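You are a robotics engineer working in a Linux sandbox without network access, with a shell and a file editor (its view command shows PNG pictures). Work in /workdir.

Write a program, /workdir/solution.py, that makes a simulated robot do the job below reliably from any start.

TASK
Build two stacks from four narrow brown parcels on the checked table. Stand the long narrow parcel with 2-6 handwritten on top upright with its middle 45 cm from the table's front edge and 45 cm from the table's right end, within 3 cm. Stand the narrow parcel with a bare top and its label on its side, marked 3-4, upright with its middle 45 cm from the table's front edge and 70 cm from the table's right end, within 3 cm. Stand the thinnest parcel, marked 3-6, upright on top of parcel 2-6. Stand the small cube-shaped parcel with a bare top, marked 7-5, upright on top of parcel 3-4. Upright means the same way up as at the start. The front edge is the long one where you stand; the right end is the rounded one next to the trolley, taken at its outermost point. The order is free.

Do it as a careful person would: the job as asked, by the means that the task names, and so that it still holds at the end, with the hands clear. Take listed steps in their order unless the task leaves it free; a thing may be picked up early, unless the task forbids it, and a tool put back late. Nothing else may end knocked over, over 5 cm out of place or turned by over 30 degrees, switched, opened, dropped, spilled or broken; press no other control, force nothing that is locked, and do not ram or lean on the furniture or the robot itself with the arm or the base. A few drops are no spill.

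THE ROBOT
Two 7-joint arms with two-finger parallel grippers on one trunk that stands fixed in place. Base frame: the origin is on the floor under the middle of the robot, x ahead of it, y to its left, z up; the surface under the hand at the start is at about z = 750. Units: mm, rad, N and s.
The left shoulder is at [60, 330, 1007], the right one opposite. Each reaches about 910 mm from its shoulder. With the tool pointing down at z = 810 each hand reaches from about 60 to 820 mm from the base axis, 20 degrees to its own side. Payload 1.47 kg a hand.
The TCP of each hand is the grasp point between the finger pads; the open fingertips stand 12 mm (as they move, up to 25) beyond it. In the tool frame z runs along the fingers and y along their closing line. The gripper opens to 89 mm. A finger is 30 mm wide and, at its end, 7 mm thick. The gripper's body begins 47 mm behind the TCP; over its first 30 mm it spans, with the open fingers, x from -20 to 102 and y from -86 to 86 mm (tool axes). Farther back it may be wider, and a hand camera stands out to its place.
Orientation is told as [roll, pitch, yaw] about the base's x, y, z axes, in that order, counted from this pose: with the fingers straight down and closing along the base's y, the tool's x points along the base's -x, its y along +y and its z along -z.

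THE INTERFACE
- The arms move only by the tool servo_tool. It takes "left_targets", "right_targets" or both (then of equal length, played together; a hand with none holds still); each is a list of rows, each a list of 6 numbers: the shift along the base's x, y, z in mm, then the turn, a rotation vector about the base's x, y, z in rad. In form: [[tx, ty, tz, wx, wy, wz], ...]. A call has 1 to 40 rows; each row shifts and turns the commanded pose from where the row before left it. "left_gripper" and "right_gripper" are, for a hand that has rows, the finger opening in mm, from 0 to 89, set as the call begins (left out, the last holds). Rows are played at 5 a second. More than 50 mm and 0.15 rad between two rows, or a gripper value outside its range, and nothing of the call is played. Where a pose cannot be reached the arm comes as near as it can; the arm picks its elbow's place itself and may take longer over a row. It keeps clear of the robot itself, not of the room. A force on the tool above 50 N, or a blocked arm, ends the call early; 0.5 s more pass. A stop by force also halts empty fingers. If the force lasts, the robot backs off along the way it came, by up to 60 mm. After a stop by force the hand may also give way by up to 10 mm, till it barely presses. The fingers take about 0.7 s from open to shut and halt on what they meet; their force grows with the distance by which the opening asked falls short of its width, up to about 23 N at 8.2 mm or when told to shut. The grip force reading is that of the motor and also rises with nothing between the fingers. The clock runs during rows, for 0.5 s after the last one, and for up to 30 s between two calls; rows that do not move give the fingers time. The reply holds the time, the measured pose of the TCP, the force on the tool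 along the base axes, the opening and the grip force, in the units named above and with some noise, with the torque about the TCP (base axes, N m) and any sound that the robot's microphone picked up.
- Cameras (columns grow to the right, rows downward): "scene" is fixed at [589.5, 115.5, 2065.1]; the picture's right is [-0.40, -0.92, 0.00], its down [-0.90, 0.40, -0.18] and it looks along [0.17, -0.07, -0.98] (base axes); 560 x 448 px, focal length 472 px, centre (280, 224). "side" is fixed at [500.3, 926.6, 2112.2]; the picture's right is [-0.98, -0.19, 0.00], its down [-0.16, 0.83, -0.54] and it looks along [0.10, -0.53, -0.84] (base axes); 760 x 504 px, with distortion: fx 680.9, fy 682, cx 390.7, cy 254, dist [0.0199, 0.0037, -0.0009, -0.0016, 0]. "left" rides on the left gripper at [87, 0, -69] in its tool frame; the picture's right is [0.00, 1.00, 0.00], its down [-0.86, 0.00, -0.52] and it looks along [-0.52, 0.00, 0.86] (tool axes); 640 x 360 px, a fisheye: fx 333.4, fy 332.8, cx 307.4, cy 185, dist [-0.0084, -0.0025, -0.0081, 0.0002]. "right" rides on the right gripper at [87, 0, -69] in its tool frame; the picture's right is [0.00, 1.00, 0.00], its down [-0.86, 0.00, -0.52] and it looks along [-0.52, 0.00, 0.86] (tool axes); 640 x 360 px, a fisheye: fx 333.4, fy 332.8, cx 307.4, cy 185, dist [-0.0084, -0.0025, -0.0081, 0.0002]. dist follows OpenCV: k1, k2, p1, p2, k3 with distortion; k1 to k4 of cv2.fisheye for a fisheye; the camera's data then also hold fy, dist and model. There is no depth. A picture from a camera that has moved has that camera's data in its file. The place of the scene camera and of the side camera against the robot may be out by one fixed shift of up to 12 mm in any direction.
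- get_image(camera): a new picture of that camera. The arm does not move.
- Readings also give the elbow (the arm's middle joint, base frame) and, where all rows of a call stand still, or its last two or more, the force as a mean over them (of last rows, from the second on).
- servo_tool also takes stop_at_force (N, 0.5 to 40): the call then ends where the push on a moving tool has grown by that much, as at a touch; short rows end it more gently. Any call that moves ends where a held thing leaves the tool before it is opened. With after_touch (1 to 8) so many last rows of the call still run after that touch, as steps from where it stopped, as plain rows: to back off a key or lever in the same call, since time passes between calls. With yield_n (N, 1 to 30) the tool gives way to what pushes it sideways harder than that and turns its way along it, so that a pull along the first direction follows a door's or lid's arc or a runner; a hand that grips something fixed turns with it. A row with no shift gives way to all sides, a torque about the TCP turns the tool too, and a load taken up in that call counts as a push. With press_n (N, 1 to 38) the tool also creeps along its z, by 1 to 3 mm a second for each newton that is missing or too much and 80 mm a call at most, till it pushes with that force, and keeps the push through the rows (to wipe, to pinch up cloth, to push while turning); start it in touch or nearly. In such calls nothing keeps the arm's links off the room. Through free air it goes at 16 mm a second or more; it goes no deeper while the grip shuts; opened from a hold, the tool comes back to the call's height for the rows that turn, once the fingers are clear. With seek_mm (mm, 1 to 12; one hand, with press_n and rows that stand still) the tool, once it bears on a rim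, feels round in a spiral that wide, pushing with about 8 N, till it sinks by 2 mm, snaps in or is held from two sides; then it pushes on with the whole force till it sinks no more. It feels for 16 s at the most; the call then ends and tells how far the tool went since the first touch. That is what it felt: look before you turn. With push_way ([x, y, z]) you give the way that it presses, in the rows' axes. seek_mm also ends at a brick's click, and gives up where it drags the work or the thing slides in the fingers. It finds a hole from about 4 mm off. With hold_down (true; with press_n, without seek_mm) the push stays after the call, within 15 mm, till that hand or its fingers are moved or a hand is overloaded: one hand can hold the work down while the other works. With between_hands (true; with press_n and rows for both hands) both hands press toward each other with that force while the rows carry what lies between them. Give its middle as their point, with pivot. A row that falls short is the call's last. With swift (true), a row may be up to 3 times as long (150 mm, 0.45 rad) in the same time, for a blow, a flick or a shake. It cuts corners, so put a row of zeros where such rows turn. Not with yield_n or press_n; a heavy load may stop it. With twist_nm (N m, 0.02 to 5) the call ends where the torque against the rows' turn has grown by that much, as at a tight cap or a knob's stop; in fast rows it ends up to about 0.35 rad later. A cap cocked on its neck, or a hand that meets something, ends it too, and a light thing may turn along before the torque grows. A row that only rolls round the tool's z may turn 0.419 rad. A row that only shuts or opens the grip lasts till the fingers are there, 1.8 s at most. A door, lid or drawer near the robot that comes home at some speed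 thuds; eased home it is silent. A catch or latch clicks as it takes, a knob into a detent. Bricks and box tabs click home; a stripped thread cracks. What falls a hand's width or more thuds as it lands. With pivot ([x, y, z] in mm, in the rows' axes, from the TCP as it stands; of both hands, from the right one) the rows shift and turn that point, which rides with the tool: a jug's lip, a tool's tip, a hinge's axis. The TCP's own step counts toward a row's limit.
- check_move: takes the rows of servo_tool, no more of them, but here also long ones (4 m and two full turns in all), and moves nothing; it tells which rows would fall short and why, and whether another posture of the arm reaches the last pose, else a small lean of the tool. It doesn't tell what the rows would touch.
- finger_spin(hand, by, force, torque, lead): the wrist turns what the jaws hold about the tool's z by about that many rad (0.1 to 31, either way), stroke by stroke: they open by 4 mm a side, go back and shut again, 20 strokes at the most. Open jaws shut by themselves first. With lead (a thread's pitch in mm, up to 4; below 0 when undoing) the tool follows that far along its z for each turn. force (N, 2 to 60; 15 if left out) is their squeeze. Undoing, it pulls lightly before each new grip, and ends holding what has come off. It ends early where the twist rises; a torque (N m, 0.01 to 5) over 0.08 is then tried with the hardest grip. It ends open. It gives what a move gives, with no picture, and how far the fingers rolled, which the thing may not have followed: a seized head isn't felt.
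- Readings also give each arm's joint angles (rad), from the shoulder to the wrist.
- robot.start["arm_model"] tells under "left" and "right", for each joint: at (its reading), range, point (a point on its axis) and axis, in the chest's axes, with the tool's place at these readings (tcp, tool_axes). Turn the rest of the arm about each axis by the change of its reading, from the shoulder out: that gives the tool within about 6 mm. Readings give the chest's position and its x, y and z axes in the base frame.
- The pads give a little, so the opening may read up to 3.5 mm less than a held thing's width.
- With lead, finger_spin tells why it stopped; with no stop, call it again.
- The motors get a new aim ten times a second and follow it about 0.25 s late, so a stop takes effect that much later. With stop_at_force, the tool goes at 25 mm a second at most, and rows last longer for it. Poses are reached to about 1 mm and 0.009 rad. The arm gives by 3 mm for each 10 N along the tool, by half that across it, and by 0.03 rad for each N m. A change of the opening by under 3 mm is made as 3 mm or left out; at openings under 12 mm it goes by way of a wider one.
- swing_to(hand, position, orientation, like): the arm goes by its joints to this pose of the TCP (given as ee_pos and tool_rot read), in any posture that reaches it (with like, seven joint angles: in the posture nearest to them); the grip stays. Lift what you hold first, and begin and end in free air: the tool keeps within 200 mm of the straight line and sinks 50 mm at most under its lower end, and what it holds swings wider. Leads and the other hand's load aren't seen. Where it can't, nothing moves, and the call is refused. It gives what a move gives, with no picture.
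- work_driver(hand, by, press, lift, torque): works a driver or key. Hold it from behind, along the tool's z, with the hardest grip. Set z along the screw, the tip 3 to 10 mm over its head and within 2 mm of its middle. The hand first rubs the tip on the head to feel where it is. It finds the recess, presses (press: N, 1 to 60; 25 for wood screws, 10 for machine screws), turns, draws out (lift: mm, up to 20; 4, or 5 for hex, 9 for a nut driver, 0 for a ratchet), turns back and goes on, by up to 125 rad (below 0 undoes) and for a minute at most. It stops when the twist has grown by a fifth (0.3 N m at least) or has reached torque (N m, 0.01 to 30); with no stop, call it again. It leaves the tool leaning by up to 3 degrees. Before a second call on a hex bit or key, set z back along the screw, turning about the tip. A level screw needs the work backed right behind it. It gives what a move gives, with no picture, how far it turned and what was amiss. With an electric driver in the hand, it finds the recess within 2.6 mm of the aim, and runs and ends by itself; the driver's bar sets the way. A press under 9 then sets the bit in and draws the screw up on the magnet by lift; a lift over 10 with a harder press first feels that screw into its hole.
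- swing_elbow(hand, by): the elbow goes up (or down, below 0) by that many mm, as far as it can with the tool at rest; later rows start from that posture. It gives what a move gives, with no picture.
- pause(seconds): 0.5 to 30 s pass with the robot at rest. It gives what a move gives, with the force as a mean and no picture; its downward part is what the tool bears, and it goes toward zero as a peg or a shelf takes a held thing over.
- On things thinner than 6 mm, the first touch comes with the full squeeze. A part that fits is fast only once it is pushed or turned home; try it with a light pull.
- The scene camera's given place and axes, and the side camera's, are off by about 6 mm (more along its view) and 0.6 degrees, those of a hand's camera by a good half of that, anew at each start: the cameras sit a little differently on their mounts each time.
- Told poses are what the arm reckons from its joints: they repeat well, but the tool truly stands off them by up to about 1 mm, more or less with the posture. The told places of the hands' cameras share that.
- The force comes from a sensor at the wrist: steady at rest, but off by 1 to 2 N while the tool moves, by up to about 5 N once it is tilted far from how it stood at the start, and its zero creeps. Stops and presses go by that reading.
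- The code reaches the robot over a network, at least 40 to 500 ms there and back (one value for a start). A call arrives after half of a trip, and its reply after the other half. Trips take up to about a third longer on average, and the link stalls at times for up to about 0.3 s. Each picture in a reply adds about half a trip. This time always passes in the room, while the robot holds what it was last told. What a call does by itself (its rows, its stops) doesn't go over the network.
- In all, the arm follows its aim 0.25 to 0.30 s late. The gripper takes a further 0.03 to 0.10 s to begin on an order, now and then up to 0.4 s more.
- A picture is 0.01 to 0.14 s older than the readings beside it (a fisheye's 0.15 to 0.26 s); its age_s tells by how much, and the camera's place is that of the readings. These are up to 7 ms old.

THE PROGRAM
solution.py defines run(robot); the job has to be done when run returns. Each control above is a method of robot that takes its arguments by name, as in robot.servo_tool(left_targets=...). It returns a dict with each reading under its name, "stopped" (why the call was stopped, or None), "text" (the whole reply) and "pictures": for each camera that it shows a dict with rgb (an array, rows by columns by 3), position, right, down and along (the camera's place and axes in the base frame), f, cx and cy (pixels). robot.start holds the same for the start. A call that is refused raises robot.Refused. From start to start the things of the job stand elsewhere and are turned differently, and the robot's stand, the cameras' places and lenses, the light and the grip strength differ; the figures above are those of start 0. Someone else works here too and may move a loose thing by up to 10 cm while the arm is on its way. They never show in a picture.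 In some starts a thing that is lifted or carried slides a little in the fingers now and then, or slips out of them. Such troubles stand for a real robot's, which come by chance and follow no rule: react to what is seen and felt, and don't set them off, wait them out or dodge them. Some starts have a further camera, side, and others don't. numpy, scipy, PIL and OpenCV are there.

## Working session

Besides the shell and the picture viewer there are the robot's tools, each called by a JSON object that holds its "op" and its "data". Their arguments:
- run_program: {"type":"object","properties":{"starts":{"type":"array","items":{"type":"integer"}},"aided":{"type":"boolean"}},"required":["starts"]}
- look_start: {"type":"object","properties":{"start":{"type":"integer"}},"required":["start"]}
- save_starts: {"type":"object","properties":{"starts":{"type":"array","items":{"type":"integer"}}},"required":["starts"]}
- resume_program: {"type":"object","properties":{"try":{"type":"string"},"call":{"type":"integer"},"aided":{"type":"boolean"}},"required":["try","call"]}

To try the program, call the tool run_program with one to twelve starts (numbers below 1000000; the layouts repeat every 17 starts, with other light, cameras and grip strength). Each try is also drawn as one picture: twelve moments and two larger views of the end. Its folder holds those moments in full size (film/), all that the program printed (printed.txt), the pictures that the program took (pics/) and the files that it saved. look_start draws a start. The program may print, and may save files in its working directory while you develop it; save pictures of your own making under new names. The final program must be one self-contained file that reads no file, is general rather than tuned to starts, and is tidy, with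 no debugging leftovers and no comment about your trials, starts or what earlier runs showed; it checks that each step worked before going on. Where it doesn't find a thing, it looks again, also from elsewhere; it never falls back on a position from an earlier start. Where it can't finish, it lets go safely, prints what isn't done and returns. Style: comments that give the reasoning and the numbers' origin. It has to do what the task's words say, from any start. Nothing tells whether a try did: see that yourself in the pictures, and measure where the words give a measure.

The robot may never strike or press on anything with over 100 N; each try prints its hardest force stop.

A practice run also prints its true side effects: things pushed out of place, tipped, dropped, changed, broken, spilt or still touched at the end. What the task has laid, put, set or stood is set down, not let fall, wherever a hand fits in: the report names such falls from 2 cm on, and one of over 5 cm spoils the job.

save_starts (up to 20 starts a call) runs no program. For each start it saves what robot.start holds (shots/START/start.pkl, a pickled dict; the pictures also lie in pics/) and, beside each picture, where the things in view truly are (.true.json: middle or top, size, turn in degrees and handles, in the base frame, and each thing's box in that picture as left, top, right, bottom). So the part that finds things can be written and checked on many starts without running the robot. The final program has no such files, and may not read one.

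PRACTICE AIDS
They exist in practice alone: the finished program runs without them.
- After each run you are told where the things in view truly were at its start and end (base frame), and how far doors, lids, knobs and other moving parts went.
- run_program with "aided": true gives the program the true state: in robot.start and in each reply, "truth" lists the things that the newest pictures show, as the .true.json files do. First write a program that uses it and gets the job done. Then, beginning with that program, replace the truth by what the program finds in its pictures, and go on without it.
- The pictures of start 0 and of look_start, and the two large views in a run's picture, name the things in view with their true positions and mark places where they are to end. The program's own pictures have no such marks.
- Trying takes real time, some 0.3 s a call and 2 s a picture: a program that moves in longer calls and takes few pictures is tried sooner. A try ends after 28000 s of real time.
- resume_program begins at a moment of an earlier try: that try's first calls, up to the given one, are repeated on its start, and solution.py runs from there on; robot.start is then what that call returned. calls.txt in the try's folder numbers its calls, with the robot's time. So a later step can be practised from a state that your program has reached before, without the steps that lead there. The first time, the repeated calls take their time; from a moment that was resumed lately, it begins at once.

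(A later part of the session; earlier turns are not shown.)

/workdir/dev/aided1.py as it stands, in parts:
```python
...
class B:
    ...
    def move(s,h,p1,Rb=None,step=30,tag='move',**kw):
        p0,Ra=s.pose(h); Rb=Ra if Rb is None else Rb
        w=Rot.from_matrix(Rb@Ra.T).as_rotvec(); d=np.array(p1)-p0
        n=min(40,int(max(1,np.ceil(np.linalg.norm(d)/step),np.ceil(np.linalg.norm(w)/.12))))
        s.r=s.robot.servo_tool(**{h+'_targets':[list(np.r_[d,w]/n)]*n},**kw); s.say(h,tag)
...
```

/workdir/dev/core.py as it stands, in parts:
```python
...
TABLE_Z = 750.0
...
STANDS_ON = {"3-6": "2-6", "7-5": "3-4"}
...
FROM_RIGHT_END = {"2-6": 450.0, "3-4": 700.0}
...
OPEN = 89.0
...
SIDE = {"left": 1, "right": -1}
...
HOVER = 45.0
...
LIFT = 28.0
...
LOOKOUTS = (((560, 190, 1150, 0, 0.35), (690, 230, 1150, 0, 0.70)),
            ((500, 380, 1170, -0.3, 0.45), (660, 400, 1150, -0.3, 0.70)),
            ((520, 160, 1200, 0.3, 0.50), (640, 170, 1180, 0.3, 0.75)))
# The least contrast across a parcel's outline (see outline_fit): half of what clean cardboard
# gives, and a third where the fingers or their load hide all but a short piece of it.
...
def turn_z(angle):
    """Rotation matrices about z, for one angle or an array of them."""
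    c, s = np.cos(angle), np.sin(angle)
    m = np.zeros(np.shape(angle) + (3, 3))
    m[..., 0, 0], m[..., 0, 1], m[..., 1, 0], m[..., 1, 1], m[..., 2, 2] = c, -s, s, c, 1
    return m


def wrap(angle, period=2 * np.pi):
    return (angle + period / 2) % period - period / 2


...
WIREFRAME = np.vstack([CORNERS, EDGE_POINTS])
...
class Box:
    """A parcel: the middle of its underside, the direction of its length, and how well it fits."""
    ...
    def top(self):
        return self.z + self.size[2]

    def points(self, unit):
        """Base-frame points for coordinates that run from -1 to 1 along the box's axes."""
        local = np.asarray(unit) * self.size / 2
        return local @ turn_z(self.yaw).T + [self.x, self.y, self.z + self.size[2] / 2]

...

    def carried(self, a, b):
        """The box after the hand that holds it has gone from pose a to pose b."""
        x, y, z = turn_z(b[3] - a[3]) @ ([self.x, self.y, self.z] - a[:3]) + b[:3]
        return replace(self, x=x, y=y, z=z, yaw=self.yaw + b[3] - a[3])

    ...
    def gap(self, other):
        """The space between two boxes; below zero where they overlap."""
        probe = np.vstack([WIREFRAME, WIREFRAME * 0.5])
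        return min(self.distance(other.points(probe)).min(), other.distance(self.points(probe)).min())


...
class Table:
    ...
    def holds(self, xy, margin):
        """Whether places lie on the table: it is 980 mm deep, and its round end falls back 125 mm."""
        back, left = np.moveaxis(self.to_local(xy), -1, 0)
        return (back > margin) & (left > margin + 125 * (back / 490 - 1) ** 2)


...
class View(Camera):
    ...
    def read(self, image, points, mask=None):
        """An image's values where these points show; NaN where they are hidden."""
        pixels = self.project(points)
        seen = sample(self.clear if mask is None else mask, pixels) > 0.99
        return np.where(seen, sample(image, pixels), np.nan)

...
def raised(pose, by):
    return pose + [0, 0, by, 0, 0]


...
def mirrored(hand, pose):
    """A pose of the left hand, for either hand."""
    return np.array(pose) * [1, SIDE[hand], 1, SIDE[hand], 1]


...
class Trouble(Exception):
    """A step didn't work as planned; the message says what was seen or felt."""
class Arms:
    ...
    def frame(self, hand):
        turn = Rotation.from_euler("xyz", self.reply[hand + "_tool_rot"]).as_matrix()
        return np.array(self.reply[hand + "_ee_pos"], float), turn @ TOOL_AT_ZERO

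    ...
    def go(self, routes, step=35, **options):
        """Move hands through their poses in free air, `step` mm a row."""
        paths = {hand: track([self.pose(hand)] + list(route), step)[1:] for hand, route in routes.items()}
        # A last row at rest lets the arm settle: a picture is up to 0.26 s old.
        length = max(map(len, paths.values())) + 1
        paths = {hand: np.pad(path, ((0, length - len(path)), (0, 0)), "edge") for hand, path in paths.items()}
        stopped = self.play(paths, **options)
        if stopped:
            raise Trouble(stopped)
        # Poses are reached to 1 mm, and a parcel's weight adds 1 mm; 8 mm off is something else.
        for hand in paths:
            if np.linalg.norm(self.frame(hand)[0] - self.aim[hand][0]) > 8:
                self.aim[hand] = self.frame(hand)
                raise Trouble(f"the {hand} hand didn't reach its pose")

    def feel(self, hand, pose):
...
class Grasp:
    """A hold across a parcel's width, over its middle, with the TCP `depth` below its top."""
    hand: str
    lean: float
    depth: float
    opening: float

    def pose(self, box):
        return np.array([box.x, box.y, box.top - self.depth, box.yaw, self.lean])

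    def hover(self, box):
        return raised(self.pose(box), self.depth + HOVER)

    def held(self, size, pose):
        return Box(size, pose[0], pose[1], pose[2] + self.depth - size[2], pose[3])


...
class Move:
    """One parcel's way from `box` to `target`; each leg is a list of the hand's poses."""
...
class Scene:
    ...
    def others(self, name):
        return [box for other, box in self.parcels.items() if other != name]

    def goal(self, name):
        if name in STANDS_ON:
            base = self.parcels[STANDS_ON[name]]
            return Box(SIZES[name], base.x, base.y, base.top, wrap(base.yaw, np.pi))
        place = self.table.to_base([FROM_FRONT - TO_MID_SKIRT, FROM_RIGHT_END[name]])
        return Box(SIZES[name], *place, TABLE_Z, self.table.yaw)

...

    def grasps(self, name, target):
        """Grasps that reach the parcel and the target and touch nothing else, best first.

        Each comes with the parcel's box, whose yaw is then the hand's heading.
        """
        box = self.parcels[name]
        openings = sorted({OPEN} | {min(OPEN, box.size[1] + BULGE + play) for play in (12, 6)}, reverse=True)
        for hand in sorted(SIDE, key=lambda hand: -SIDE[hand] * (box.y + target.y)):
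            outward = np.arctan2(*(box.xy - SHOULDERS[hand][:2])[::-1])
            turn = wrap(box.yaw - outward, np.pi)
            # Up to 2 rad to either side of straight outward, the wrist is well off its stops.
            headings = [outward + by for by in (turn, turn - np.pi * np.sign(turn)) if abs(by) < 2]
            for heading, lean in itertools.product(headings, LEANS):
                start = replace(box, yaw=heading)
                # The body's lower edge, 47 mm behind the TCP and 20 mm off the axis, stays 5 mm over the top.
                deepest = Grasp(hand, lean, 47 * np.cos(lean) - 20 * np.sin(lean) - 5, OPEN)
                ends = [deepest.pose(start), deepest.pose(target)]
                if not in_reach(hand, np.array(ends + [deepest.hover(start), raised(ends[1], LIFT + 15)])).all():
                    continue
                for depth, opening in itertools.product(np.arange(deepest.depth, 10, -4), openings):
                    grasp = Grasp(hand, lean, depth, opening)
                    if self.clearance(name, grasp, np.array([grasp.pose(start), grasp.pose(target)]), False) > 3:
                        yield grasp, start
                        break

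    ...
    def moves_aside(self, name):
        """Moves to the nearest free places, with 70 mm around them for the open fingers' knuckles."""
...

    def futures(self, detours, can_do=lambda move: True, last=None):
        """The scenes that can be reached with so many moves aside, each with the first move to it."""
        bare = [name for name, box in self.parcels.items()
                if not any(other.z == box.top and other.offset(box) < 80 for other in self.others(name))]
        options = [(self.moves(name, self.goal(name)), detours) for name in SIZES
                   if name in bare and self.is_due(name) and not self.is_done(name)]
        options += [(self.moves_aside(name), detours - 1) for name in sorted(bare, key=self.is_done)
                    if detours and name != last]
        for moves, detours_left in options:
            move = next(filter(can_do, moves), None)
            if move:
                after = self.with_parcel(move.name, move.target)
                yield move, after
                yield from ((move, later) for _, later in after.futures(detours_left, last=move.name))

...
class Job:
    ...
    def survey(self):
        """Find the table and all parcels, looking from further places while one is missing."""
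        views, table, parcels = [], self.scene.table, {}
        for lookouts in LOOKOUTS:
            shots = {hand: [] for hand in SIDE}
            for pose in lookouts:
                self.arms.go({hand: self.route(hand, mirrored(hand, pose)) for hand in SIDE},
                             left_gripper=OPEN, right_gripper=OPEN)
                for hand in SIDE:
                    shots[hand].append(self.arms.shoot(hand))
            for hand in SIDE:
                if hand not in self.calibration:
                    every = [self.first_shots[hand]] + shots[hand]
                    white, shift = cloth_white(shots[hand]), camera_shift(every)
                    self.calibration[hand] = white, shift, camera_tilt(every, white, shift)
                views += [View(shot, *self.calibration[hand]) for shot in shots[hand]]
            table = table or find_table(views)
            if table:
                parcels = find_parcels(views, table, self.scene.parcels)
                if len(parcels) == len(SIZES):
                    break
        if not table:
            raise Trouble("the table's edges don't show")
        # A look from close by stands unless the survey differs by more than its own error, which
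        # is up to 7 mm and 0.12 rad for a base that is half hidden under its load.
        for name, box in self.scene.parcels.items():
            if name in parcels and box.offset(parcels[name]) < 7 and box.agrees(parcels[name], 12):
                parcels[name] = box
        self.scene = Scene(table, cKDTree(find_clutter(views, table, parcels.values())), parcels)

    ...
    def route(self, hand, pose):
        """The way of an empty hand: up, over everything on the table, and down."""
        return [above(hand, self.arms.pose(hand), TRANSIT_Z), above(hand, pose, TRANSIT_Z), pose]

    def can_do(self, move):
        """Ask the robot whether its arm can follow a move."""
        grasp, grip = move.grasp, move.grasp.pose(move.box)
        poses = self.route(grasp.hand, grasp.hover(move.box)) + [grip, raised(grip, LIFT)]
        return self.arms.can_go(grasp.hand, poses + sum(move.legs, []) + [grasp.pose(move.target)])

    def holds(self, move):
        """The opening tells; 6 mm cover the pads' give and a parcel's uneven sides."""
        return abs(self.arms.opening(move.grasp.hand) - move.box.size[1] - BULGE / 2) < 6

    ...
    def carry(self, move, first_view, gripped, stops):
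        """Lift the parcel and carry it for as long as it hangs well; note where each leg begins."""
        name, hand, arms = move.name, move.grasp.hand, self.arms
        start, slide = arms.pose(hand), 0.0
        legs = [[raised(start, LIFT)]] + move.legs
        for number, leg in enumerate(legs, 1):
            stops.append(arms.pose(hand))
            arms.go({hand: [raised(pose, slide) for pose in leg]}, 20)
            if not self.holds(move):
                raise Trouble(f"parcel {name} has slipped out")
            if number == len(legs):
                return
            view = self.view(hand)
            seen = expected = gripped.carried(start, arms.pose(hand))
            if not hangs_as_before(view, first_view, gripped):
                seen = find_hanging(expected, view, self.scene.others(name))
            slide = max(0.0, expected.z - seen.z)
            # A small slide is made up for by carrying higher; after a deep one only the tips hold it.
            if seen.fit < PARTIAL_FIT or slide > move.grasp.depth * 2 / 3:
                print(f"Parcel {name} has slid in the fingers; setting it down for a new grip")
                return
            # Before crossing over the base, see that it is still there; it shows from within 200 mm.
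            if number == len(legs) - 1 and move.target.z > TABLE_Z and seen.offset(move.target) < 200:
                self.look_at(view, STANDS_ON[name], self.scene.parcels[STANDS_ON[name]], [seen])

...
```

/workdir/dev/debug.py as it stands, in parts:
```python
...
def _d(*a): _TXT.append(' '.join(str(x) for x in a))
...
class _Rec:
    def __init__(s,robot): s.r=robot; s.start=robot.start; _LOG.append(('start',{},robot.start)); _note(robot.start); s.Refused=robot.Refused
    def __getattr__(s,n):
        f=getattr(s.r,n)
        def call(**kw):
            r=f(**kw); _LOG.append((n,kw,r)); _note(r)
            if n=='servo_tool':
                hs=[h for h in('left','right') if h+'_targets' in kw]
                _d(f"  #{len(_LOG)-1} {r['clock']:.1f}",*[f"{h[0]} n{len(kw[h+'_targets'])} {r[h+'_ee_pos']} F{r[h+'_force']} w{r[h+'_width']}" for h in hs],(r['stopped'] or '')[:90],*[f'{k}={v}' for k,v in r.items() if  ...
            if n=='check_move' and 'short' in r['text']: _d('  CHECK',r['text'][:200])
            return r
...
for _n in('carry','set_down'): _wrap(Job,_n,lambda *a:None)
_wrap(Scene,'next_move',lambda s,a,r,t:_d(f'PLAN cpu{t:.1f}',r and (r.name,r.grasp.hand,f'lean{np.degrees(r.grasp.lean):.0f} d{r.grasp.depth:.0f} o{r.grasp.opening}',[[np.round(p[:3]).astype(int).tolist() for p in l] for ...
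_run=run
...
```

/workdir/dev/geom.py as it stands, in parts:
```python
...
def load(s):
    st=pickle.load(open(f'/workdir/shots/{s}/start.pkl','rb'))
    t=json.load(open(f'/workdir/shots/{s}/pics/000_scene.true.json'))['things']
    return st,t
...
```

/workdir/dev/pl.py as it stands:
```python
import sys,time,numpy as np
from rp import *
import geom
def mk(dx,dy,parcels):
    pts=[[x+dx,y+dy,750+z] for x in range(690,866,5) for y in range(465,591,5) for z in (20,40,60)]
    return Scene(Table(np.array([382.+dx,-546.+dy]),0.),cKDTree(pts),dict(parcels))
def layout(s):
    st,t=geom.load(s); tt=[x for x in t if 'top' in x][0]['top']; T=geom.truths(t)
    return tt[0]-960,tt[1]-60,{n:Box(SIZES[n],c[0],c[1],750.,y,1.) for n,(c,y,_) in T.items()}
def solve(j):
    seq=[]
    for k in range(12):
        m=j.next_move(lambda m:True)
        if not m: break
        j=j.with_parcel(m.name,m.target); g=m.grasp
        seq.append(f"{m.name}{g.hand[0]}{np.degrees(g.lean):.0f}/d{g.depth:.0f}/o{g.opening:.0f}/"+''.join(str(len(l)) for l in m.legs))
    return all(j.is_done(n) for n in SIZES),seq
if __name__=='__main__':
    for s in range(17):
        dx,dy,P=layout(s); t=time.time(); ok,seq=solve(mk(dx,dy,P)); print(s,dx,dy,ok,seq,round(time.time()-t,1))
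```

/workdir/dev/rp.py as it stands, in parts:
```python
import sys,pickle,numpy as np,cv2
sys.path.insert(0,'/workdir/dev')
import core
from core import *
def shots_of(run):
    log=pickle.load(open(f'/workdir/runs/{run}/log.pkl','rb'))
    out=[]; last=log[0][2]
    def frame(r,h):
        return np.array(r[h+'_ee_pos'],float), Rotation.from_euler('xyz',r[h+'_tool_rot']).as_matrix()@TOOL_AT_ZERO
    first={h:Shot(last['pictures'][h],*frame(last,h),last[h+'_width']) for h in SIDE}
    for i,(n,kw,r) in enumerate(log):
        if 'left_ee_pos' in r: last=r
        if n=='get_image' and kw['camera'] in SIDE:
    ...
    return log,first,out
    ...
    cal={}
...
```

```bash
cd /workdir && cat > /tmp/k.py <<'E'
import pickle,sys
import numpy as np
for d,h in (('012_start225','left'),('012_start228','left'),('016_start248','left'),('016_start245','left')):
    L=pickle.load(open(f'runs/{d}/log.pkl','rb'))
    print(d); last=None
    for i,(n,kw,r) in enumerate(L):
        if n=='servo_tool' or n=='start':
            J=np.array(r[h+'_joint angles'])
            if last is None or np.abs(J-last).max()>0.25:
                print(' ',i,np.round(r[h+'_ee_pos']),round(r[h+'_tool_rot'][1],2),round(r[h+'_tool_rot'][2],2),J.round(2),r[h+'_width']); last=J
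E
python3 /tmp/k.py
```

```text
012_start225
  0 [ 409.  218. 1099.] 0.0 0.0 [ 1.5  -0.66 -0.82  2.   -0.47  1.62 -2.37] 88.8
  1 [ 560.  191. 1149.] 0.35 -3.14 [ 1.   -0.14 -0.63  1.75 -0.22  1.18  0.42] 88.8
  4 [ 690.  231. 1149.] 0.7 -3.14 [ 0.88  0.09 -0.72  1.74 -0.1   0.64  0.24] 88.8
  8 [ 440.  350. 1129.] 0.35 -3.14 [ 0.76 -0.74 -0.54  2.2  -0.47  1.27  0.35] 88.8
  22 [642. 133. 914.] 0.52 3.14 [ 0.9   0.32 -0.57  2.06 -0.06  0.32  0.44] 88.8
  30 [861. 148. 873.] 0.52 -3.14 [ 0.36  1.13 -0.26  0.79  0.13  0.74  0.24] 76.8
  36 [ 440.  351. 1129.] 0.35 3.14 [ 0.41 -0.65 -0.33  2.22 -0.25  1.19  0.16] 88.8
  56 [588. 407. 884.] 0.61 2.79 [ 1.75 -0.3  -1.92  2.39  0.39  0.14 -0.98] 88.8
  59 [591. 406. 817.] 0.61 2.78 [ 2.01 -0.49 -2.19  2.4   0.29 -0.05 -0.99] 88.8
  64 [860. 319. 849.] 0.61 3.14 [ 3.   -0.97 -2.91  1.2  -0.38  0.39  0.23] 78.8
  66 [860. 319. 971.] 0.61 3.14 [ 2.79 -0.91 -2.5   1.07 -0.7   0.72  0.33] 78.5
  69 [860. 319. 819.] 0.61 3.14 [ 2.77 -1.13 -2.51  1.13 -0.98  0.5   0.52] 78.5
  84 [861. 318. 978.] 0.61 -3.14 [ 2.75 -0.94 -2.38  1.04 -0.84  0.78  0.39] 78.5
  86 [862. 147. 968.] 0.61 3.14 [ 3.06 -1.12 -2.22  0.78 -1.15  0.98  0.63] 78.5
  91 [ 560.  190. 1150.] 0.35 -3.14 [ 1.94 -0.59 -1.18  1.7  -0.78  1.42  0.78] 88.5
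  94 [ 690.  230. 1149.] 0.69 3.14 [ 2.08 -0.61 -1.48  1.66 -1.07  1.    0.77] 88.5
  97 [ 441.  350. 1129.] 0.35 3.14 [ 1.28 -1.02 -0.71  2.15 -0.83  1.55  0.65] 88.5
012_start228
  0 [ 407.  220. 1144.] 0.0 -0.0 [ 1.49 -0.6  -0.78  1.86 -0.42  1.72 -2.41] 88.8
  1 [ 561.  191. 1150.] 0.35 3.14 [ 1.   -0.13 -0.63  1.74 -0.22  1.19  0.41] 88.8
  4 [ 691.  231. 1150.] 0.7 3.14 [ 0.87  0.09 -0.72  1.74 -0.1   0.65  0.23] 88.8
  8 [ 441.  351. 1131.] 0.35 3.14 [ 0.76 -0.74 -0.54  2.2  -0.47  1.27  0.34] 88.8
  22 [590. 141. 915.] 0.35 3.14 [ 0.95  0.2  -0.59  2.11 -0.02  0.54  0.4 ] 88.8
  30 [811. 153. 868.] 0.35 3.13 [ 0.44  1.   -0.36  0.98  0.27  0.87  0.14] 77.2
  36 [ 440.  350. 1130.] 0.35 3.14 [ 0.52 -0.67 -0.39  2.22 -0.31  1.21  0.22] 88.8
  54 [577. 423. 884.] 0.34 2.12 [ 1.79 -0.5  -1.99  2.06 -0.17  0.77 -1.18] 88.8
  62 [813. 320. 835.] 0.34 3.12 [ 2.79 -1.01 -2.52  1.15 -0.68  0.82  0.31] 79.2
  64 [813. 321. 956.] 0.34 3.12 [ 2.77 -0.93 -2.38  0.99 -0.68  1.08  0.26] 79.2
  66 [810. 152. 980.] 0.35 3.12 [ 3.07 -1.27 -1.59  0.6  -1.55  1.51  0.51] 79.2
  71 [ 560.  190. 1150.] 0.35 -3.14 [ 2.24 -0.99 -1.03  1.65 -1.2   1.78  0.97] 88.4
  74 [ 690.  230. 1150.] 0.7 -3.13 [ 2.23 -1.07 -1.18  1.64 -1.56  1.43  0.88] 88.4
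  77 [ 441.  350. 1130.] 0.35 -3.14 [ 1.65 -1.3  -0.68  2.12 -1.08  1.88  0.86] 88.4
016_start248
  0 [ 410.  214. 1125.] 0.0 0.0 [ 1.5  -0.61 -0.81  1.92 -0.43  1.67 -2.39] 88.8
  1 [ 560.  189. 1150.] 0.35 -3.14 [ 0.98 -0.14 -0.6   1.75 -0.22  1.18  0.42] 88.8
  4 [ 689.  230. 1150.] 0.7 -3.14 [ 0.85  0.08 -0.69  1.74 -0.1   0.65  0.24] 88.8
  8 [ 440.  349. 1129.] 0.35 -3.14 [ 0.76 -0.75 -0.53  2.21 -0.47  1.27  0.36] 88.8
  10 [ 560.  189. 1150.] 0.35 -3.14 [ 0.95 -0.13 -0.58  1.75 -0.21  1.18  0.42] 88.8
  13 [ 690.  229. 1150.] 0.7 -3.14 [ 0.82  0.08 -0.66  1.74 -0.11  0.65  0.25] 88.8
  17 [ 441.  349. 1129.] 0.35 -3.14 [ 0.72 -0.72 -0.51  2.21 -0.44  1.26  0.33] 88.8
  31 [620. 181. 914.] 0.52 3.13 [ 0.86  0.21 -0.59  2.2  -0.12  0.27  0.41] 88.8
  39 [860. 152. 870.] 0.52 -3.14 [ 0.36  1.11 -0.26  0.82  0.12  0.72  0.23] 76.2
  45 [ 440.  351. 1130.] 0.35 3.14 [ 0.39 -0.64 -0.32  2.22 -0.24  1.19  0.15] 88.8
  63 [567. 351. 885.] 0.57 2.33 [ 1.67 -0.34 -1.8   2.34  0.36  0.43 -1.32] 88.8
  66 [569. 348. 816.] 0.57 2.33 [ 1.93 -0.52 -2.08  2.37  0.23  0.23 -1.3 ] 88.8
  71 [860. 322. 844.] 0.57 -3.14 [ 2.97 -1.   -2.86  1.15 -0.43  0.47  0.25] 77.3
  73 [859. 323. 964.] 0.57 -3.14 [ 2.79 -0.95 -2.45  1.02 -0.74  0.79  0.33] 77.3
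  75 [860. 152. 963.] 0.57 -3.14 [ 3.06 -1.19 -2.08  0.69 -1.25  1.08  0.59] 77.3
  78 [ 840.  152. 1050.] 0.57 -3.14 [ 3.06 -1.18 -1.68  0.61 -1.55  1.34  0.55] 88.4
  80 [ 560.  190. 1150.] 0.35 -3.14 [ 2.17 -0.91 -1.07  1.67 -1.12  1.69  0.94] 88.4
  83 [ 690.  230. 1150.] 0.7 -3.14 [ 2.19 -1.   -1.23  1.64 -1.48  1.35  0.87] 88.4
  86 [ 440.  350. 1130.] 0.35 -3.14 [ 1.56 -1.24 -0.7   2.12 -1.03  1.8   0.81] 88.4
016_start245
  0 [ 388.  252. 1122.] 0.0 -0.0 [ 1.28 -0.67 -0.68  2.01 -0.4   1.68 -2.47] 88.8
  1 [ 560.  190. 1150.] 0.35 3.14 [ 0.82 -0.12 -0.46  1.74 -0.19  1.18  0.39] 88.8
  4 [ 691.  230. 1150.] 0.7 3.14 [ 0.7   0.08 -0.54  1.74 -0.13  0.65  0.25] 88.8
  8 [ 441.  350. 1130.] 0.35 3.14 [ 0.64 -0.7  -0.47  2.21 -0.39  1.24  0.28] 88.8
  35 [590. 139. 914.] 0.35 3.14 [ 0.74  0.19 -0.37  2.1  -0.11  0.54  0.47] 88.8
  43 [810. 155. 864.] 0.35 -3.14 [ 0.38  0.98 -0.25  1.    0.15  0.85  0.19] 77.2
  46 [811. 156. 961.] 0.35 -3.14 [ 0.35  0.96 -0.24  0.76  0.13  1.11  0.2 ] 88.8
  49 [ 440.  350. 1130.] 0.35 3.14 [ 0.39 -0.64 -0.32  2.22 -0.24  1.19  0.15] 88.8
  67 [578. 423. 884.] 0.35 2.13 [ 0.64  0.42 -1.03  2.01  0.86  1.02 -1.86] 88.8
  75 [811. 326. 836.] 0.35 3.14 [ 0.53  1.13 -0.95  1.16  1.04  0.93 -0.44] 78.8
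  79 [ 560.  190. 1150.] 0.35 -3.14 [ 1.87  0.57 -1.96  1.72  0.56  1.29 -0.12] 88.8
  82 [ 690.  230. 1150.] 0.7 -3.14 [ 1.48  0.51 -1.58  1.7   0.67  0.77 -0.24] 88.8
  86 [832. 318. 885.] 0.35 3.13 [ 0.42  1.14 -0.92  0.92  0.94  1.06 -0.33] 88.8
  98 [811. 154. 956.] 0.35 -3.14 [ 0.58  1.1  -0.93  0.74  0.79  1.21  0.02] 78.8
  103 [ 560.  190. 1150.] 0.35 -3.14 [ 1.95  0.48 -1.97  1.74  0.46  1.25 -0.05] 88.8
  106 [ 690.  231. 1150.] 0.7 -3.14 [ 1.48  0.4  -1.52  1.72  0.51  0.72 -0.15] 88.8
  109 [ 440.  350. 1131.] 0.35 3.14 [ 2.21  0.76 -2.59  2.2   0.54  1.31 -0.51] 88.8
```

```bash
cd /workdir && cp dev/core.py dev/core_v4.py && cat > solution.py <<'E'
def run(robot):
    r = robot.start
    print(list(r.keys()), list((r.get("pictures") or {}).keys()))
    for h in ("left", "right"):
        print(h, r[h + "_joint angles"], r[h + "_ee_pos"], r[h+"_tool_rot"], r["clock"])
        r = robot.swing_to(hand=h, position=r[h + "_ee_pos"], orientation=r[h + "_tool_rot"],
                           like=[0.3, -0.1, 0, 1.75, -0.1, 1.2, 0.35])
        print(h, r[h + "_joint angles"], r[h + "_ee_pos"], r[h+"_tool_rot"], r["clock"], r["stopped"])
        print(r["text"][-400:])
        r = robot.servo_tool(**{h + "_targets": [[0] * 6] * 3})
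        print(h, r[h + "_joint angles"], r[h + "_ee_pos"], r[h+"_tool_rot"], r["clock"])
E
cat dev/pl2.py
```

```text
from pl import *
rng=np.random.default_rng(int(sys.argv[1])); mode=sys.argv[2]; bad=0; N=int(sys.argv[3]); lens=[]
L=[layout(s) for s in range(17)]
for k in range(N):
    s=k%17; dx,dy,P=L[s]; P=dict(P); j=mk(dx,dy,P)
    while True:
        P=dict(L[s][2])
        if mode=='moved':
            n=list(SIZES)[rng.integers(4)]; a=rng.uniform(0,6.283); r=rng.uniform(40,100); b=P[n]
            P[n]=replace(b,x=b.x+r*np.cos(a),y=b.y+r*np.sin(a),yaw=b.yaw+rng.normal()*.05)
        else:
            for base in FROM_RIGHT_END: P[base]=j.goal(base)
            n=['3-6','7-5'][rng.integers(2)]; g=P[STANDS_ON[n]]
            sd=-1 if n=='3-6' else 1
            if rng.random()<.2: sd=-sd
            P[n]=replace(P[n],x=g.x+rng.normal()*20,y=g.y+sd*rng.uniform(60,140),yaw=rng.normal()*.2)
            if rng.random()<.5:
                o='3-6' if n=='7-5' else '7-5'; gg=P[STANDS_ON[o]]; P[o]=replace(P[o],x=gg.x,y=gg.y,z=gg.top,yaw=0.)
        if all(P[n].gap(b)>5 for m,b in P.items() if m!=n) and j.table.holds(P[n].xy,40) and j.clutter.query(P[n].points(WIREFRAME))[0].min()>5: break
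    j=mk(dx,dy,P); t=time.time(); ok,seq=solve(j); lens.append(len(seq))
    if not ok or time.time()-t>15:
        bad+=not ok; print(s,dx,dy,n,np.round([P[n].x-dx,P[n].y-dy,np.degrees(P[n].yaw)]),'gap %.0f'%min(P[n].gap(b) for m,b in P.items() if m!=n),ok,seq[:7],round(time.time()-t,1))
print('bad',bad,'of',N,np.bincount(lens))
```

{"op": "resume_program", "data": {"try": "016_start251", "call": 95, "aided": true}}

```text
start 251: the program ran to its end; ended at 171 s after 4 calls; force stops 0; side effects: none; picture: runs/017_start251/film.png
truly, at the start (base frame, mm): parcel middle [503.0, -104.0, 810.0], turned -90.0 degrees; sorting table top [910.0, 110.0, 750.0], turned -90.0 degrees; parcel middle [485.0, 181.0, 810.0], turned -90.0 degrees; parcel middle [536.0, -254.0, 810.0], turned -95.0 degrees; parcel middle [541.0, 391.0, 795.0], turned -32.0 degrees
truly, at the end (base frame, mm): parcel middle [760.0, -47.0, 810.0], turned -90.0 degrees; sorting table top [910.0, 110.0, 750.0], turned -90.0 degrees; parcel middle [761.0, 203.0, 810.0], turned -90.0 degrees; parcel middle [796.0, -109.0, 810.0], turned -178.0 degrees; parcel middle [541.0, 391.0, 795.0], turned -32.0 degrees
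['stopped', 'text', 'clock', 'left_ee_pos', 'left_tool_rot', 'left_force', 'left_mean force', 'left_ft_torque', 'left_width', 'left_finger_force', 'left_joint angles', 'left_elbow', 'right_ee_pos', 'right_tool_rot', 'right_force', 'right_mean force', 'right_ft_torque', 'right_width', 'right_finger_force', 'right_joint angles', 'right_elbow', "left joints allow a turn about the tool's z of", "right joints allow a turn about the tool's z of", 'chest position', 'chest axes', 'truth', 'pictures', 'arm_model'] []
left [0.237, -0.108, 0.075, 1.747, -0.105, 1.173, 0.335] [560.6, 189.0, 1150.0] [-0.001, 0.347, 3.138] 163.3
left [0.237, -0.108, 0.075, 1.747, -0.105, 1.173, 0.335] [560.6, 189.0, 1150.0] [-0.001, 0.347, 3.138] 164.5 None
04.1]
right_ee_pos: [560.0, -190.9, 1149.2]
right_tool_rot: [0.0, 0.353, 3.141]
right_force: [-0.2, 0.0, -0.2]
right_ft_torque: [-0.01, -0.03, 0.0]
right_width: 88.8
right_finger_force: 0.0
right_joint angles: [2.208, -0.958, -1.044, 1.667, -1.166, 1.742, 0.958]
right_elbow: [230.0, -484.0, 1197.0]
chest position: [-0.1, -0.2, 1006.9]
chest axes: [[1.0, 0.0, 0.0], [0.0, 1.0, 0.0], [0.0, 0.0, 1.0]]
left [0.237, -0.108, 0.075, 1.747, -0.105, 1.173, 0.335] [560.6, 189.0, 1150.0] [-0.001, 0.347, 3.138] 165.9
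right [2.208, -0.958, -1.044, 1.667, -1.166, 1.742, 0.958] [560.0, -190.9, 1149.2] [0.0, 0.353, 3.141] 165.9
right [0.342, -0.115, -0.026, 1.759, -0.115, 1.164, 0.342] [560.2, -191.0, 1148.8] [-0.003, 0.351, -3.142] 169.0 None
1]
right_ee_pos: [560.2, -191.0, 1148.8]
right_tool_rot: [-0.003, 0.351, -3.142]
right_force: [-0.2, 0.0, 0.1]
right_ft_torque: [-0.01, -0.03, 0.01]
right_width: 88.8
right_finger_force: 0.0
right_joint angles: [0.342, -0.115, -0.026, 1.759, -0.115, 1.164, 0.342]
right_elbow: [78.0, -324.7, 1304.0]
chest position: [-0.0, -0.2, 1006.9]
chest axes: [[1.0, 0.0, 0.0], [0.0, 1.0, 0.0], [0.0, 0.0, 1.0]]
right [0.344, -0.117, -0.028, 1.761, -0.117, 1.164, 0.342] [559.8, -191.0, 1149.1] [-0.003, 0.351, -3.142] 170.5
```

```bash
cd /workdir && python3 - <<'E'
s=open('dev/core.py').read()
def rep(a,b,n=1):
    global s
    assert s.count(a)==n,(a,s.count(a))
    s=s.replace(a,b)

rep('''# The least contrast across''','''# The joints at the first lookout, as the arm model gives them with the elbow over the shoulder.
UNTWISTED = [0.3, -0.1, 0.0, 1.75, -0.1, 1.2, 0.35]
# The least contrast across''')

rep('''        for hand in paths:
            if np.linalg.norm(self.frame(hand)[0] - self.aim[hand][0]) > 8:
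                self.aim[hand] = self.frame(hand)
                raise Trouble(f"the {hand} hand didn't reach its pose")
''','''        short = [hand for hand in paths if np.linalg.norm(self.frame(hand)[0] - self.aim[hand][0]) > 8]
        if short:
            self.aim.update({hand: self.frame(hand) for hand in short})
            raise Trouble(f"the {' and the '.join(short)} hand didn't reach its pose")

    def untwist(self, hand):
        """At the first lookout, put the elbow back over the shoulder.

        Whenever the upper arm passes the vertical, its first and third joint wind against each
        other.  That adds up from reach to reach, until the first joint meets its stop.
        """
        if abs(self.reply[hand + "_joint angles"][2]) > 0.2:
            with suppress(self.robot.Refused):
                self.reply = self.robot.swing_to(hand=hand, position=self.reply[hand + "_ee_pos"],
                                                 orientation=self.reply[hand + "_tool_rot"], like=UNTWISTED)
                self.aim[hand] = self.frame(hand)
''')

rep('''    """A hold across a parcel's width, over its middle, with the TCP `depth` below its top."""
    hand: str
    lean: float
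    depth: float
    opening: float

    def pose(self, box):
        return np.array([box.x, box.y, box.top - self.depth, box.yaw, self.lean])

    def hover(self, box):
        return raised(self.pose(box), self.depth + HOVER)

    def held(self, size, pose):
        return Box(size, pose[0], pose[1], pose[2] + self.depth - size[2], pose[3])
''','''    """A hold across a parcel's width, with the TCP `depth` below its top and `ahead` of its middle."""
    hand: str
    lean: float
    depth: float
    opening: float
    ahead: float

    @property
    def lift(self):
        """Held by one end, a parcel would tip in the fingers, so it only skims the table."""
        return 4.0 if self.ahead else LIFT

    def pose(self, box):
        box = box.shifted(self.ahead, 0)
        return np.array([box.x, box.y, box.top - self.depth, box.yaw, self.lean])

    def hover(self, box):
        return raised(self.pose(box), self.depth + HOVER)

    def held(self, size, pose):
        return Box(size, pose[0], pose[1], pose[2] + self.depth - size[2], pose[3]).shifted(-self.ahead, 0)
''')

rep('''    def carried(self, a, b):''','''    def shifted(self, along, across):
        x, y = self.xy + turn_z(self.yaw)[:2, :2] @ [along, across]
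        return replace(self, x=x, y=y)

    def carried(self, a, b):''')

rep('''    def grasps(self, name, target):''','''    def grasps(self, name, target, ahead=0):''')
rep('''47 * np.cos(lean) - 20 * np.sin(lean) - 5, OPEN)''','''47 * np.cos(lean) - 20 * np.sin(lean) - 5, OPEN, ahead)''')
rep('''grasp = Grasp(hand, lean, depth, opening)''','''grasp = Grasp(hand, lean, depth, opening, ahead)''')

rep('''    def futures(self, detours''','''    def moves_apart(self, name):
        """Slides of 60 mm off a neighbour that leaves no room for a finger, held by an end that stands out."""
        box = replace(self.parcels[name], yaw=wrap(self.parcels[name].yaw, np.pi))

        def room(box):
            to_clutter = self.clutter.query(box.points(WIREFRAME))[0].min()
            return min([30, to_clutter] + [box.gap(other) for other in self.others(name)])

        if box.z > TABLE_Z or room(box) > 20:
            return
        for angle in np.radians([90, -90, 135, -135, 45, -45]):
            way = [box.shifted(by * np.cos(angle), by * np.sin(angle)) for by in range(0, 61, 10)]
            rooms, target = list(map(room, way)), way[-1]
            if rooms != sorted(rooms) or rooms[-1] < 30 or not self.table.holds(target.xy, 60):
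                continue
            # With the TCP at the very end, half of each finger still bears on the parcel.
            for ahead, end in itertools.product(np.arange(box.size[0] / 2, 10, -8)[::-1], (-1, 1)):
                for grasp, start in self.grasps(name, target, end * ahead):
                    if np.isclose(start.yaw, target.yaw):
                        yield Move(name, grasp, start, [[raised(grasp.pose(target), grasp.lift)]], target)

    def futures(self, detours''')

rep('''        options += [(self.moves_aside(name), detours - 1) for name in sorted(bare, key=self.is_done)
                    if detours and name != last]
''','''        options += [(itertools.chain(self.moves_aside(name), self.moves_apart(name)), detours - 1)
                    for name in sorted(bare, key=self.is_done) if detours and name != last]
''')

rep('''        views, table, parcels = [], self.scene.table, {}
        for lookouts in LOOKOUTS:
            shots = {hand: [] for hand in SIDE}
            for pose in lookouts:
                self.arms.go({hand: self.route(hand, mirrored(hand, pose)) for hand in SIDE},
                             left_gripper=OPEN, right_gripper=OPEN)
                for hand in SIDE:
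''','''        views, table, parcels = [], self.scene.table, {}
        for lookouts in LOOKOUTS:
            shots = {hand: [] for hand in SIDE}
            for pose in lookouts:
                self.arms.go({hand: self.route(hand, mirrored(hand, pose)) for hand in SIDE},
                             left_gripper=OPEN, right_gripper=OPEN)
                for hand in SIDE:
                    if pose is LOOKOUTS[0][0]:
                        self.arms.untwist(hand)
''')
rep('''[grip, raised(grip, LIFT)]''','''[grip, raised(grip, grasp.lift)]''')
rep('''legs = [[raised(start, LIFT)]] + move.legs''','''legs = [[raised(start, move.grasp.lift)]] + move.legs''')
open('dev/core.py','w').write(s)
E
cat dev/pl.py
```

```text
import sys,time,numpy as np
from rp import *
import geom
def mk(dx,dy,parcels):
    pts=[[x+dx,y+dy,750+z] for x in range(690,866,5) for y in range(465,591,5) for z in (20,40,60)]
    return Scene(Table(np.array([382.+dx,-546.+dy]),0.),cKDTree(pts),dict(parcels))
def layout(s):
    st,t=geom.load(s); tt=[x for x in t if 'top' in x][0]['top']; T=geom.truths(t)
    return tt[0]-960,tt[1]-60,{n:Box(SIZES[n],c[0],c[1],750.,y,1.) for n,(c,y,_) in T.items()}
def solve(j):
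    seq=[]
    for k in range(12):
        m=j.next_move(lambda m:True)
        if not m: break
        j=j.with_parcel(m.name,m.target); g=m.grasp
        seq.append(f"{m.name}{g.hand[0]}{np.degrees(g.lean):.0f}/d{g.depth:.0f}/o{g.opening:.0f}/"+''.join(str(len(l)) for l in m.legs))
    return all(j.is_done(n) for n in SIZES),seq
if __name__=='__main__':
    for s in range(17):
        dx,dy,P=layout(s); t=time.time(); ok,seq=solve(mk(dx,dy,P)); print(s,dx,dy,ok,seq,round(time.time()-t,1))
```

```bash
cd /workdir/dev && cat rp.py | head -30; cat > pl3.py <<'E'
from pl import *
rng=np.random.default_rng(int(sys.argv[1])); bad=0; N=int(sys.argv[2]); lens=[]
L=[layout(s) for s in range(17)]
for k in range(N):
    s=k%17; dx,dy,P=L[s]; P=dict(P); j=mk(dx,dy,P)
    for base in FROM_RIGHT_END: P[base]=j.goal(base)
    n=['3-6','7-5'][rng.integers(2)]; g=P[STANDS_ON[n]]
    sd=-1 if n=='3-6' else 1
    want=rng.uniform(0,11); x=g.x+rng.uniform(-45,45); yaw=rng.normal()*.08
    for d in range(40,140):
        P[n]=replace(P[n],x=x,y=g.y+sd*d,yaw=yaw)
        if P[n].gap(g)>want: break
    if rng.random()<.5:
        o='3-6' if n=='7-5' else '7-5'; gg=P[STANDS_ON[o]]; P[o]=replace(P[o],x=gg.x,y=gg.y,z=gg.top,yaw=0.)
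    j=mk(dx,dy,P); t=time.time(); ok,seq=solve(j); lens.append(len(seq))
    bad+=not ok; print(s,dx,dy,n,np.round([P[n].x-g.x,P[n].y-g.y,np.degrees(P[n].yaw)]),'gap %.0f'%min(P[n].gap(b) for m,b in P.items() if m!=n),ok,seq[:7],round(time.time()-t,1),flush=True)
print('bad',bad,'of',N,np.bincount(lens))
E
(timeout 550 python3 pl3.py 1 17 > /tmp/p1.txt 2>&1 &  timeout 550 python3 pl3.py 2 17 > /tmp/p2.txt 2>&1; wait); cat /tmp/p1.txt /tmp/p2.txt
```

```text
import sys,pickle,numpy as np,cv2
sys.path.insert(0,'/workdir/dev')
import core
from core import *
def shots_of(run):
    log=pickle.load(open(f'/workdir/runs/{run}/log.pkl','rb'))
    out=[]; last=log[0][2]
    def frame(r,h):
        return np.array(r[h+'_ee_pos'],float), Rotation.from_euler('xyz',r[h+'_tool_rot']).as_matrix()@TOOL_AT_ZERO
    first={h:Shot(last['pictures'][h],*frame(last,h),last[h+'_width']) for h in SIDE}
    for i,(n,kw,r) in enumerate(log):
        if 'left_ee_pos' in r: last=r
        if n=='get_image' and kw['camera'] in SIDE:
            h=kw['camera']; out.append((i,h,Shot(r['pictures'][h],*frame(last,h),last[h+'_width'])))
    return log,first,out
def calib(first,out,n=4,tilt=True):
    cal={}
    for h in SIDE:
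        s=[x for i,hh,x in out[:n] if hh==h]
        cal[h]=cloth_white(s),camera_shift([first[h]]+s)
        if tilt: cal[h]+=(camera_tilt([first[h]]+s,*cal[h]),)
    return cal
0 0.0 0.0 3-6 [-32. -73.  -6.] gap 11 True ['3-6r22/d15/o57/1', '3-6r28/d27/o89/111'] 1.1
1 -50.0 0.0 7-5 [29. 83.  3.] gap 5 True ['3-6r20/d32/o89/111', '3-4l20/d12/o89/1', '7-5l20/d32/o89/1', '3-4l20/d32/o89/1', '7-5l20/d32/o89/111'] 8.6
2 -50.0 0.0 3-6 [  3. -69.  -3.] gap 9 True ['7-5l20/d32/o89/111', '2-6r20/d32/o89/1', '3-6r20/d32/o89/1', '2-6r20/d32/o89/1', '3-6r20/d32/o89/111'] 21.2
3 0.0 -50.0 3-6 [ -4. -61.   0.] gap 4 False [] 39.8
4 50.0 0.0 7-5 [23. 80. -1.] gap 4 True ['3-4l28/d11/o89/1', '7-5l30/d26/o89/1', '3-4l35/d22/o89/1', '7-5l32/d24/o89/111'] 1.3
5 0.0 50.0 3-6 [ 42. -77.  -9.] gap 11 True ['7-5l20/d32/o89/111', '2-6r22/d31/o89/1', '3-6r32/d24/o89/1', '2-6r35/d22/o89/1', '3-6r32/d24/o89/111'] 6.4
6 0.0 0.0 7-5 [42. 78. -1.] gap 2 True ['3-4l22/d11/o89/11', '7-5l22/d31/o89/2', '3-4l20/d32/o89/2', '7-5l20/d32/o89/211'] 2.0
7 0.0 0.0 3-6 [ 25. -74.   9.] gap 8 True ['7-5l20/d32/o89/111', '3-6r20/d16/o57/1', '3-6r28/d27/o89/111'] 0.7
8 0.0 -50.0 3-6 [ -4. -64.   1.] gap 6 False ['7-5l25/d29/o89/111'] 136.6
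9 0.0 -50.0 3-6 [  8. -67.  -0.] gap 10 True ['7-5l25/d29/o89/111', '2-6r15/d35/o89/1', '3-6r20/d32/o89/1', '2-6r22/d31/o89/1', '3-6r22/d31/o89/111'] 13.4
10 50.0 0.0 7-5 [23. 83. -2.] gap 6 True ['3-6r40/d18/o89/111', '3-4l28/d11/o89/1', '7-5l30/d26/o89/1', '3-4l35/d22/o89/1', '7-5l32/d24/o89/111'] 3.6
11 0.0 -50.0 7-5 [26. 86. -4.] gap 8 True ['3-6r22/d31/o89/111', '3-4l20/d12/o89/1', '7-5l20/d32/o89/1', '3-4l28/d27/o89/1', '7-5l25/d29/o89/111'] 4.9
12 -50.0 0.0 3-6 [ 32. -62.   4.] gap 1 True ['7-5l20/d32/o89/111', '2-6r5/d40/o89/1', '3-6r20/d32/o89/1', '2-6r20/d32/o89/1', '3-6r20/d32/o89/111'] 13.9
13 -50.0 50.0 3-6 [-20. -63.   0.] gap 6 True ['7-5l20/d32/o89/111', '2-6r45/d10/o89/1', '3-6r20/d32/o89/1', '2-6r22/d31/o89/1', '3-6r20/d32/o89/111'] 21.5
14 0.0 0.0 3-6 [-20. -69.  -2.] gap 10 False ['7-5l20/d32/o89/111'] 140.5
15 -50.0 50.0 7-5 [42. 86.  1.] gap 10 True ['3-4l20/d12/o89/2', '7-5l20/d32/o89/2', '3-4l20/d32/o89/2', '7-5l20/d32/o89/211'] 5.5
16 0.0 -50.0 3-6 [  8. -63.   1.] gap 5 True ['7-5l25/d29/o89/111', '2-6r10/d38/o89/1', '3-6r20/d32/o89/1', '2-6r22/d31/o89/1', '3-6r22/d31/o89/111'] 13.0
bad 3 of 17 [1 2 1 1 3 9]
0 0.0 0.0 7-5 [ 28.  87. -11.] gap 3 True ['3-6r28/d27/o89/111', '3-4l20/d12/o85/2', '7-5l20/d32/o89/2', '3-4l20/d32/o89/2', '7-5l20/d32/o89/211'] 6.0
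1 -50.0 0.0 3-6 [-28. -69.   4.] gap 9 True ['2-6r32/d20/o89/1', '3-6r20/d32/o89/1', '2-6r20/d32/o89/1', '3-6r20/d32/o89/111'] 9.0
2 -50.0 0.0 3-6 [-31. -65.  -2.] gap 7 True ['7-5l20/d32/o89/111', '2-6r32/d20/o89/1', '3-6r20/d32/o89/1', '2-6r20/d32/o89/1', '3-6r20/d32/o89/111'] 21.0
3 0.0 -50.0 7-5 [12. 83.  2.] gap 6 True ['3-6r22/d31/o89/111', '3-4l20/d12/o89/1', '7-5l20/d32/o89/1', '3-4l28/d27/o89/1', '7-5l25/d29/o89/111'] 6.5
4 50.0 0.0 3-6 [-14. -60.   1.] gap 2 False ['7-5l32/d24/o89/111'] 71.2
5 0.0 50.0 3-6 [-16. -69.   4.] gap 9 False [] 35.8
6 0.0 0.0 7-5 [-36.  80.   4.] gap 2 True ['3-6r28/d27/o89/111', '3-4l30/d22/o89/1', '7-5l20/d32/o89/1', '3-4l22/d31/o89/1', '7-5l20/d32/o89/111'] 7.4
7 0.0 0.0 7-5 [31. 84.  1.] gap 8 True ['3-4l20/d12/o89/1', '7-5l20/d32/o89/1', '3-4l22/d31/o89/1', '7-5l20/d32/o89/111'] 2.1
8 0.0 -50.0 7-5 [33. 84. -2.] gap 7 True ['3-6r22/d31/o89/111', '3-4l20/d12/o89/1', '7-5l22/d31/o89/1', '3-4l28/d27/o89/1', '7-5l25/d29/o89/111'] 5.2
9 0.0 -50.0 7-5 [30. 87. -5.] gap 8 True ['3-6r22/d31/o89/111', '3-4l20/d12/o89/1', '7-5l20/d32/o89/1', '3-4l28/d27/o89/1', '7-5l25/d29/o89/111'] 4.9
10 50.0 0.0 7-5 [-26.  88.  -9.] gap 6 True ['3-4l42/d16/o89/1', '7-5l20/d32/o89/1', '3-4l35/d22/o89/1', '7-5l32/d24/o89/111'] 2.2
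11 0.0 -50.0 3-6 [ -4. -66.   1.] gap 9 False ['7-5l25/d29/o89/211'] 138.2
12 -50.0 0.0 3-6 [  8. -69.   1.] gap 11 True ['2-6r10/d38/o89/1', '3-6r20/d32/o89/1', '2-6r20/d32/o89/1', '3-6r20/d32/o89/111'] 7.3
13 -50.0 50.0 3-6 [-30. -60.  -1.] gap 2 True ['7-5l20/d32/o89/111', '2-6r40/d14/o89/1', '3-6r20/d32/o89/1', '2-6r22/d31/o89/1', '3-6r20/d32/o89/111'] 21.1
14 0.0 0.0 3-6 [ 30. -62.  -5.] gap 0 True ['2-6r20/d32/o89/1', '3-6r25/d25/o89/1', '2-6r28/d27/o89/1', '3-6r28/d27/o89/111'] 3.5
15 -50.0 50.0 3-6 [ 11. -63.   0.] gap 6 True ['7-5l20/d32/o89/111', '2-6r20/d32/o89/1', '3-6r20/d32/o89/1', '2-6r22/d31/o89/1', '3-6r20/d32/o89/111'] 18.2
16 0.0 -50.0 7-5 [11. 83. -0.] gap 7 True ['3-6r22/d31/o89/111', '3-4l20/d12/o89/1', '7-5l20/d32/o89/1', '3-4l28/d27/o89/1', '7-5l25/d29/o89/111'] 6.8
bad 3 of 17 [1 2 0 0 5 9]
```

```bash
cd /workdir && python3 - <<'E'
s=open('dev/debug.py').read()
s=s.replace("""    def __init__(s,robot): s.r=robot; s.start=robot.start; _LOG""","""    def __init__(s,robot):
        s.r=robot; s.start=dict(robot.start)
        if 'left' not in (s.start.get('pictures') or {}): s.start['pictures']={h:robot.get_image(camera=h)['pictures'][h] for h in SIDE}
        _LOG""").replace("_LOG.append(('start',{},robot.start))","_LOG.append(('start',{},s.start))")
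s=s.replace("""            if n=='check_move' and""","""            if n=='swing_to': _d('  SWING',kw['hand'],r['clock'],r[kw['hand']+'_joint angles'],r['stopped'])
            if n=='check_move' and""")
s=s.replace("o{r.grasp.opening}'","o{r.grasp.opening} a{r.grasp.ahead:.0f}'")
open('dev/debug.py','w').write(s)
E
cat dev/core.py dev/debug.py > solution.py
```

```text
(no output)
```

{"op": "resume_program", "data": {"try": "016_start251", "call": 95, "aided": true}}

```text
start 251: the program ran to its end; ended at 334 s after 104 calls; force stops 0; side effects: none; picture: runs/018_start251/film.png
truly, at the start (base frame, mm): parcel middle [503.0, -104.0, 810.0], turned -90.0 degrees; sorting table top [910.0, 110.0, 750.0], turned -90.0 degrees; parcel middle [485.0, 181.0, 810.0], turned -90.0 degrees; parcel middle [536.0, -254.0, 810.0], turned -95.0 degrees; parcel middle [541.0, 391.0, 795.0], turned -32.0 degrees
truly, at the end (base frame, mm): parcel middle [761.0, -46.0, 810.0], turned -90.0 degrees; sorting table top [910.0, 110.0, 750.0], turned -90.0 degrees; parcel middle [761.0, 203.0, 810.0], turned -90.0 degrees; parcel middle [761.0, -48.0, 930.0], turned -180.0 degrees; parcel middle [761.0, 205.0, 915.0], turned -90.0 degrees
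truly, parts that move: scanner trigger slides from 0 (shut) to 5 (open) mm: -0 at the start, -0 to -0 on the way, -0 at the end
Both stacks stand in place.
```

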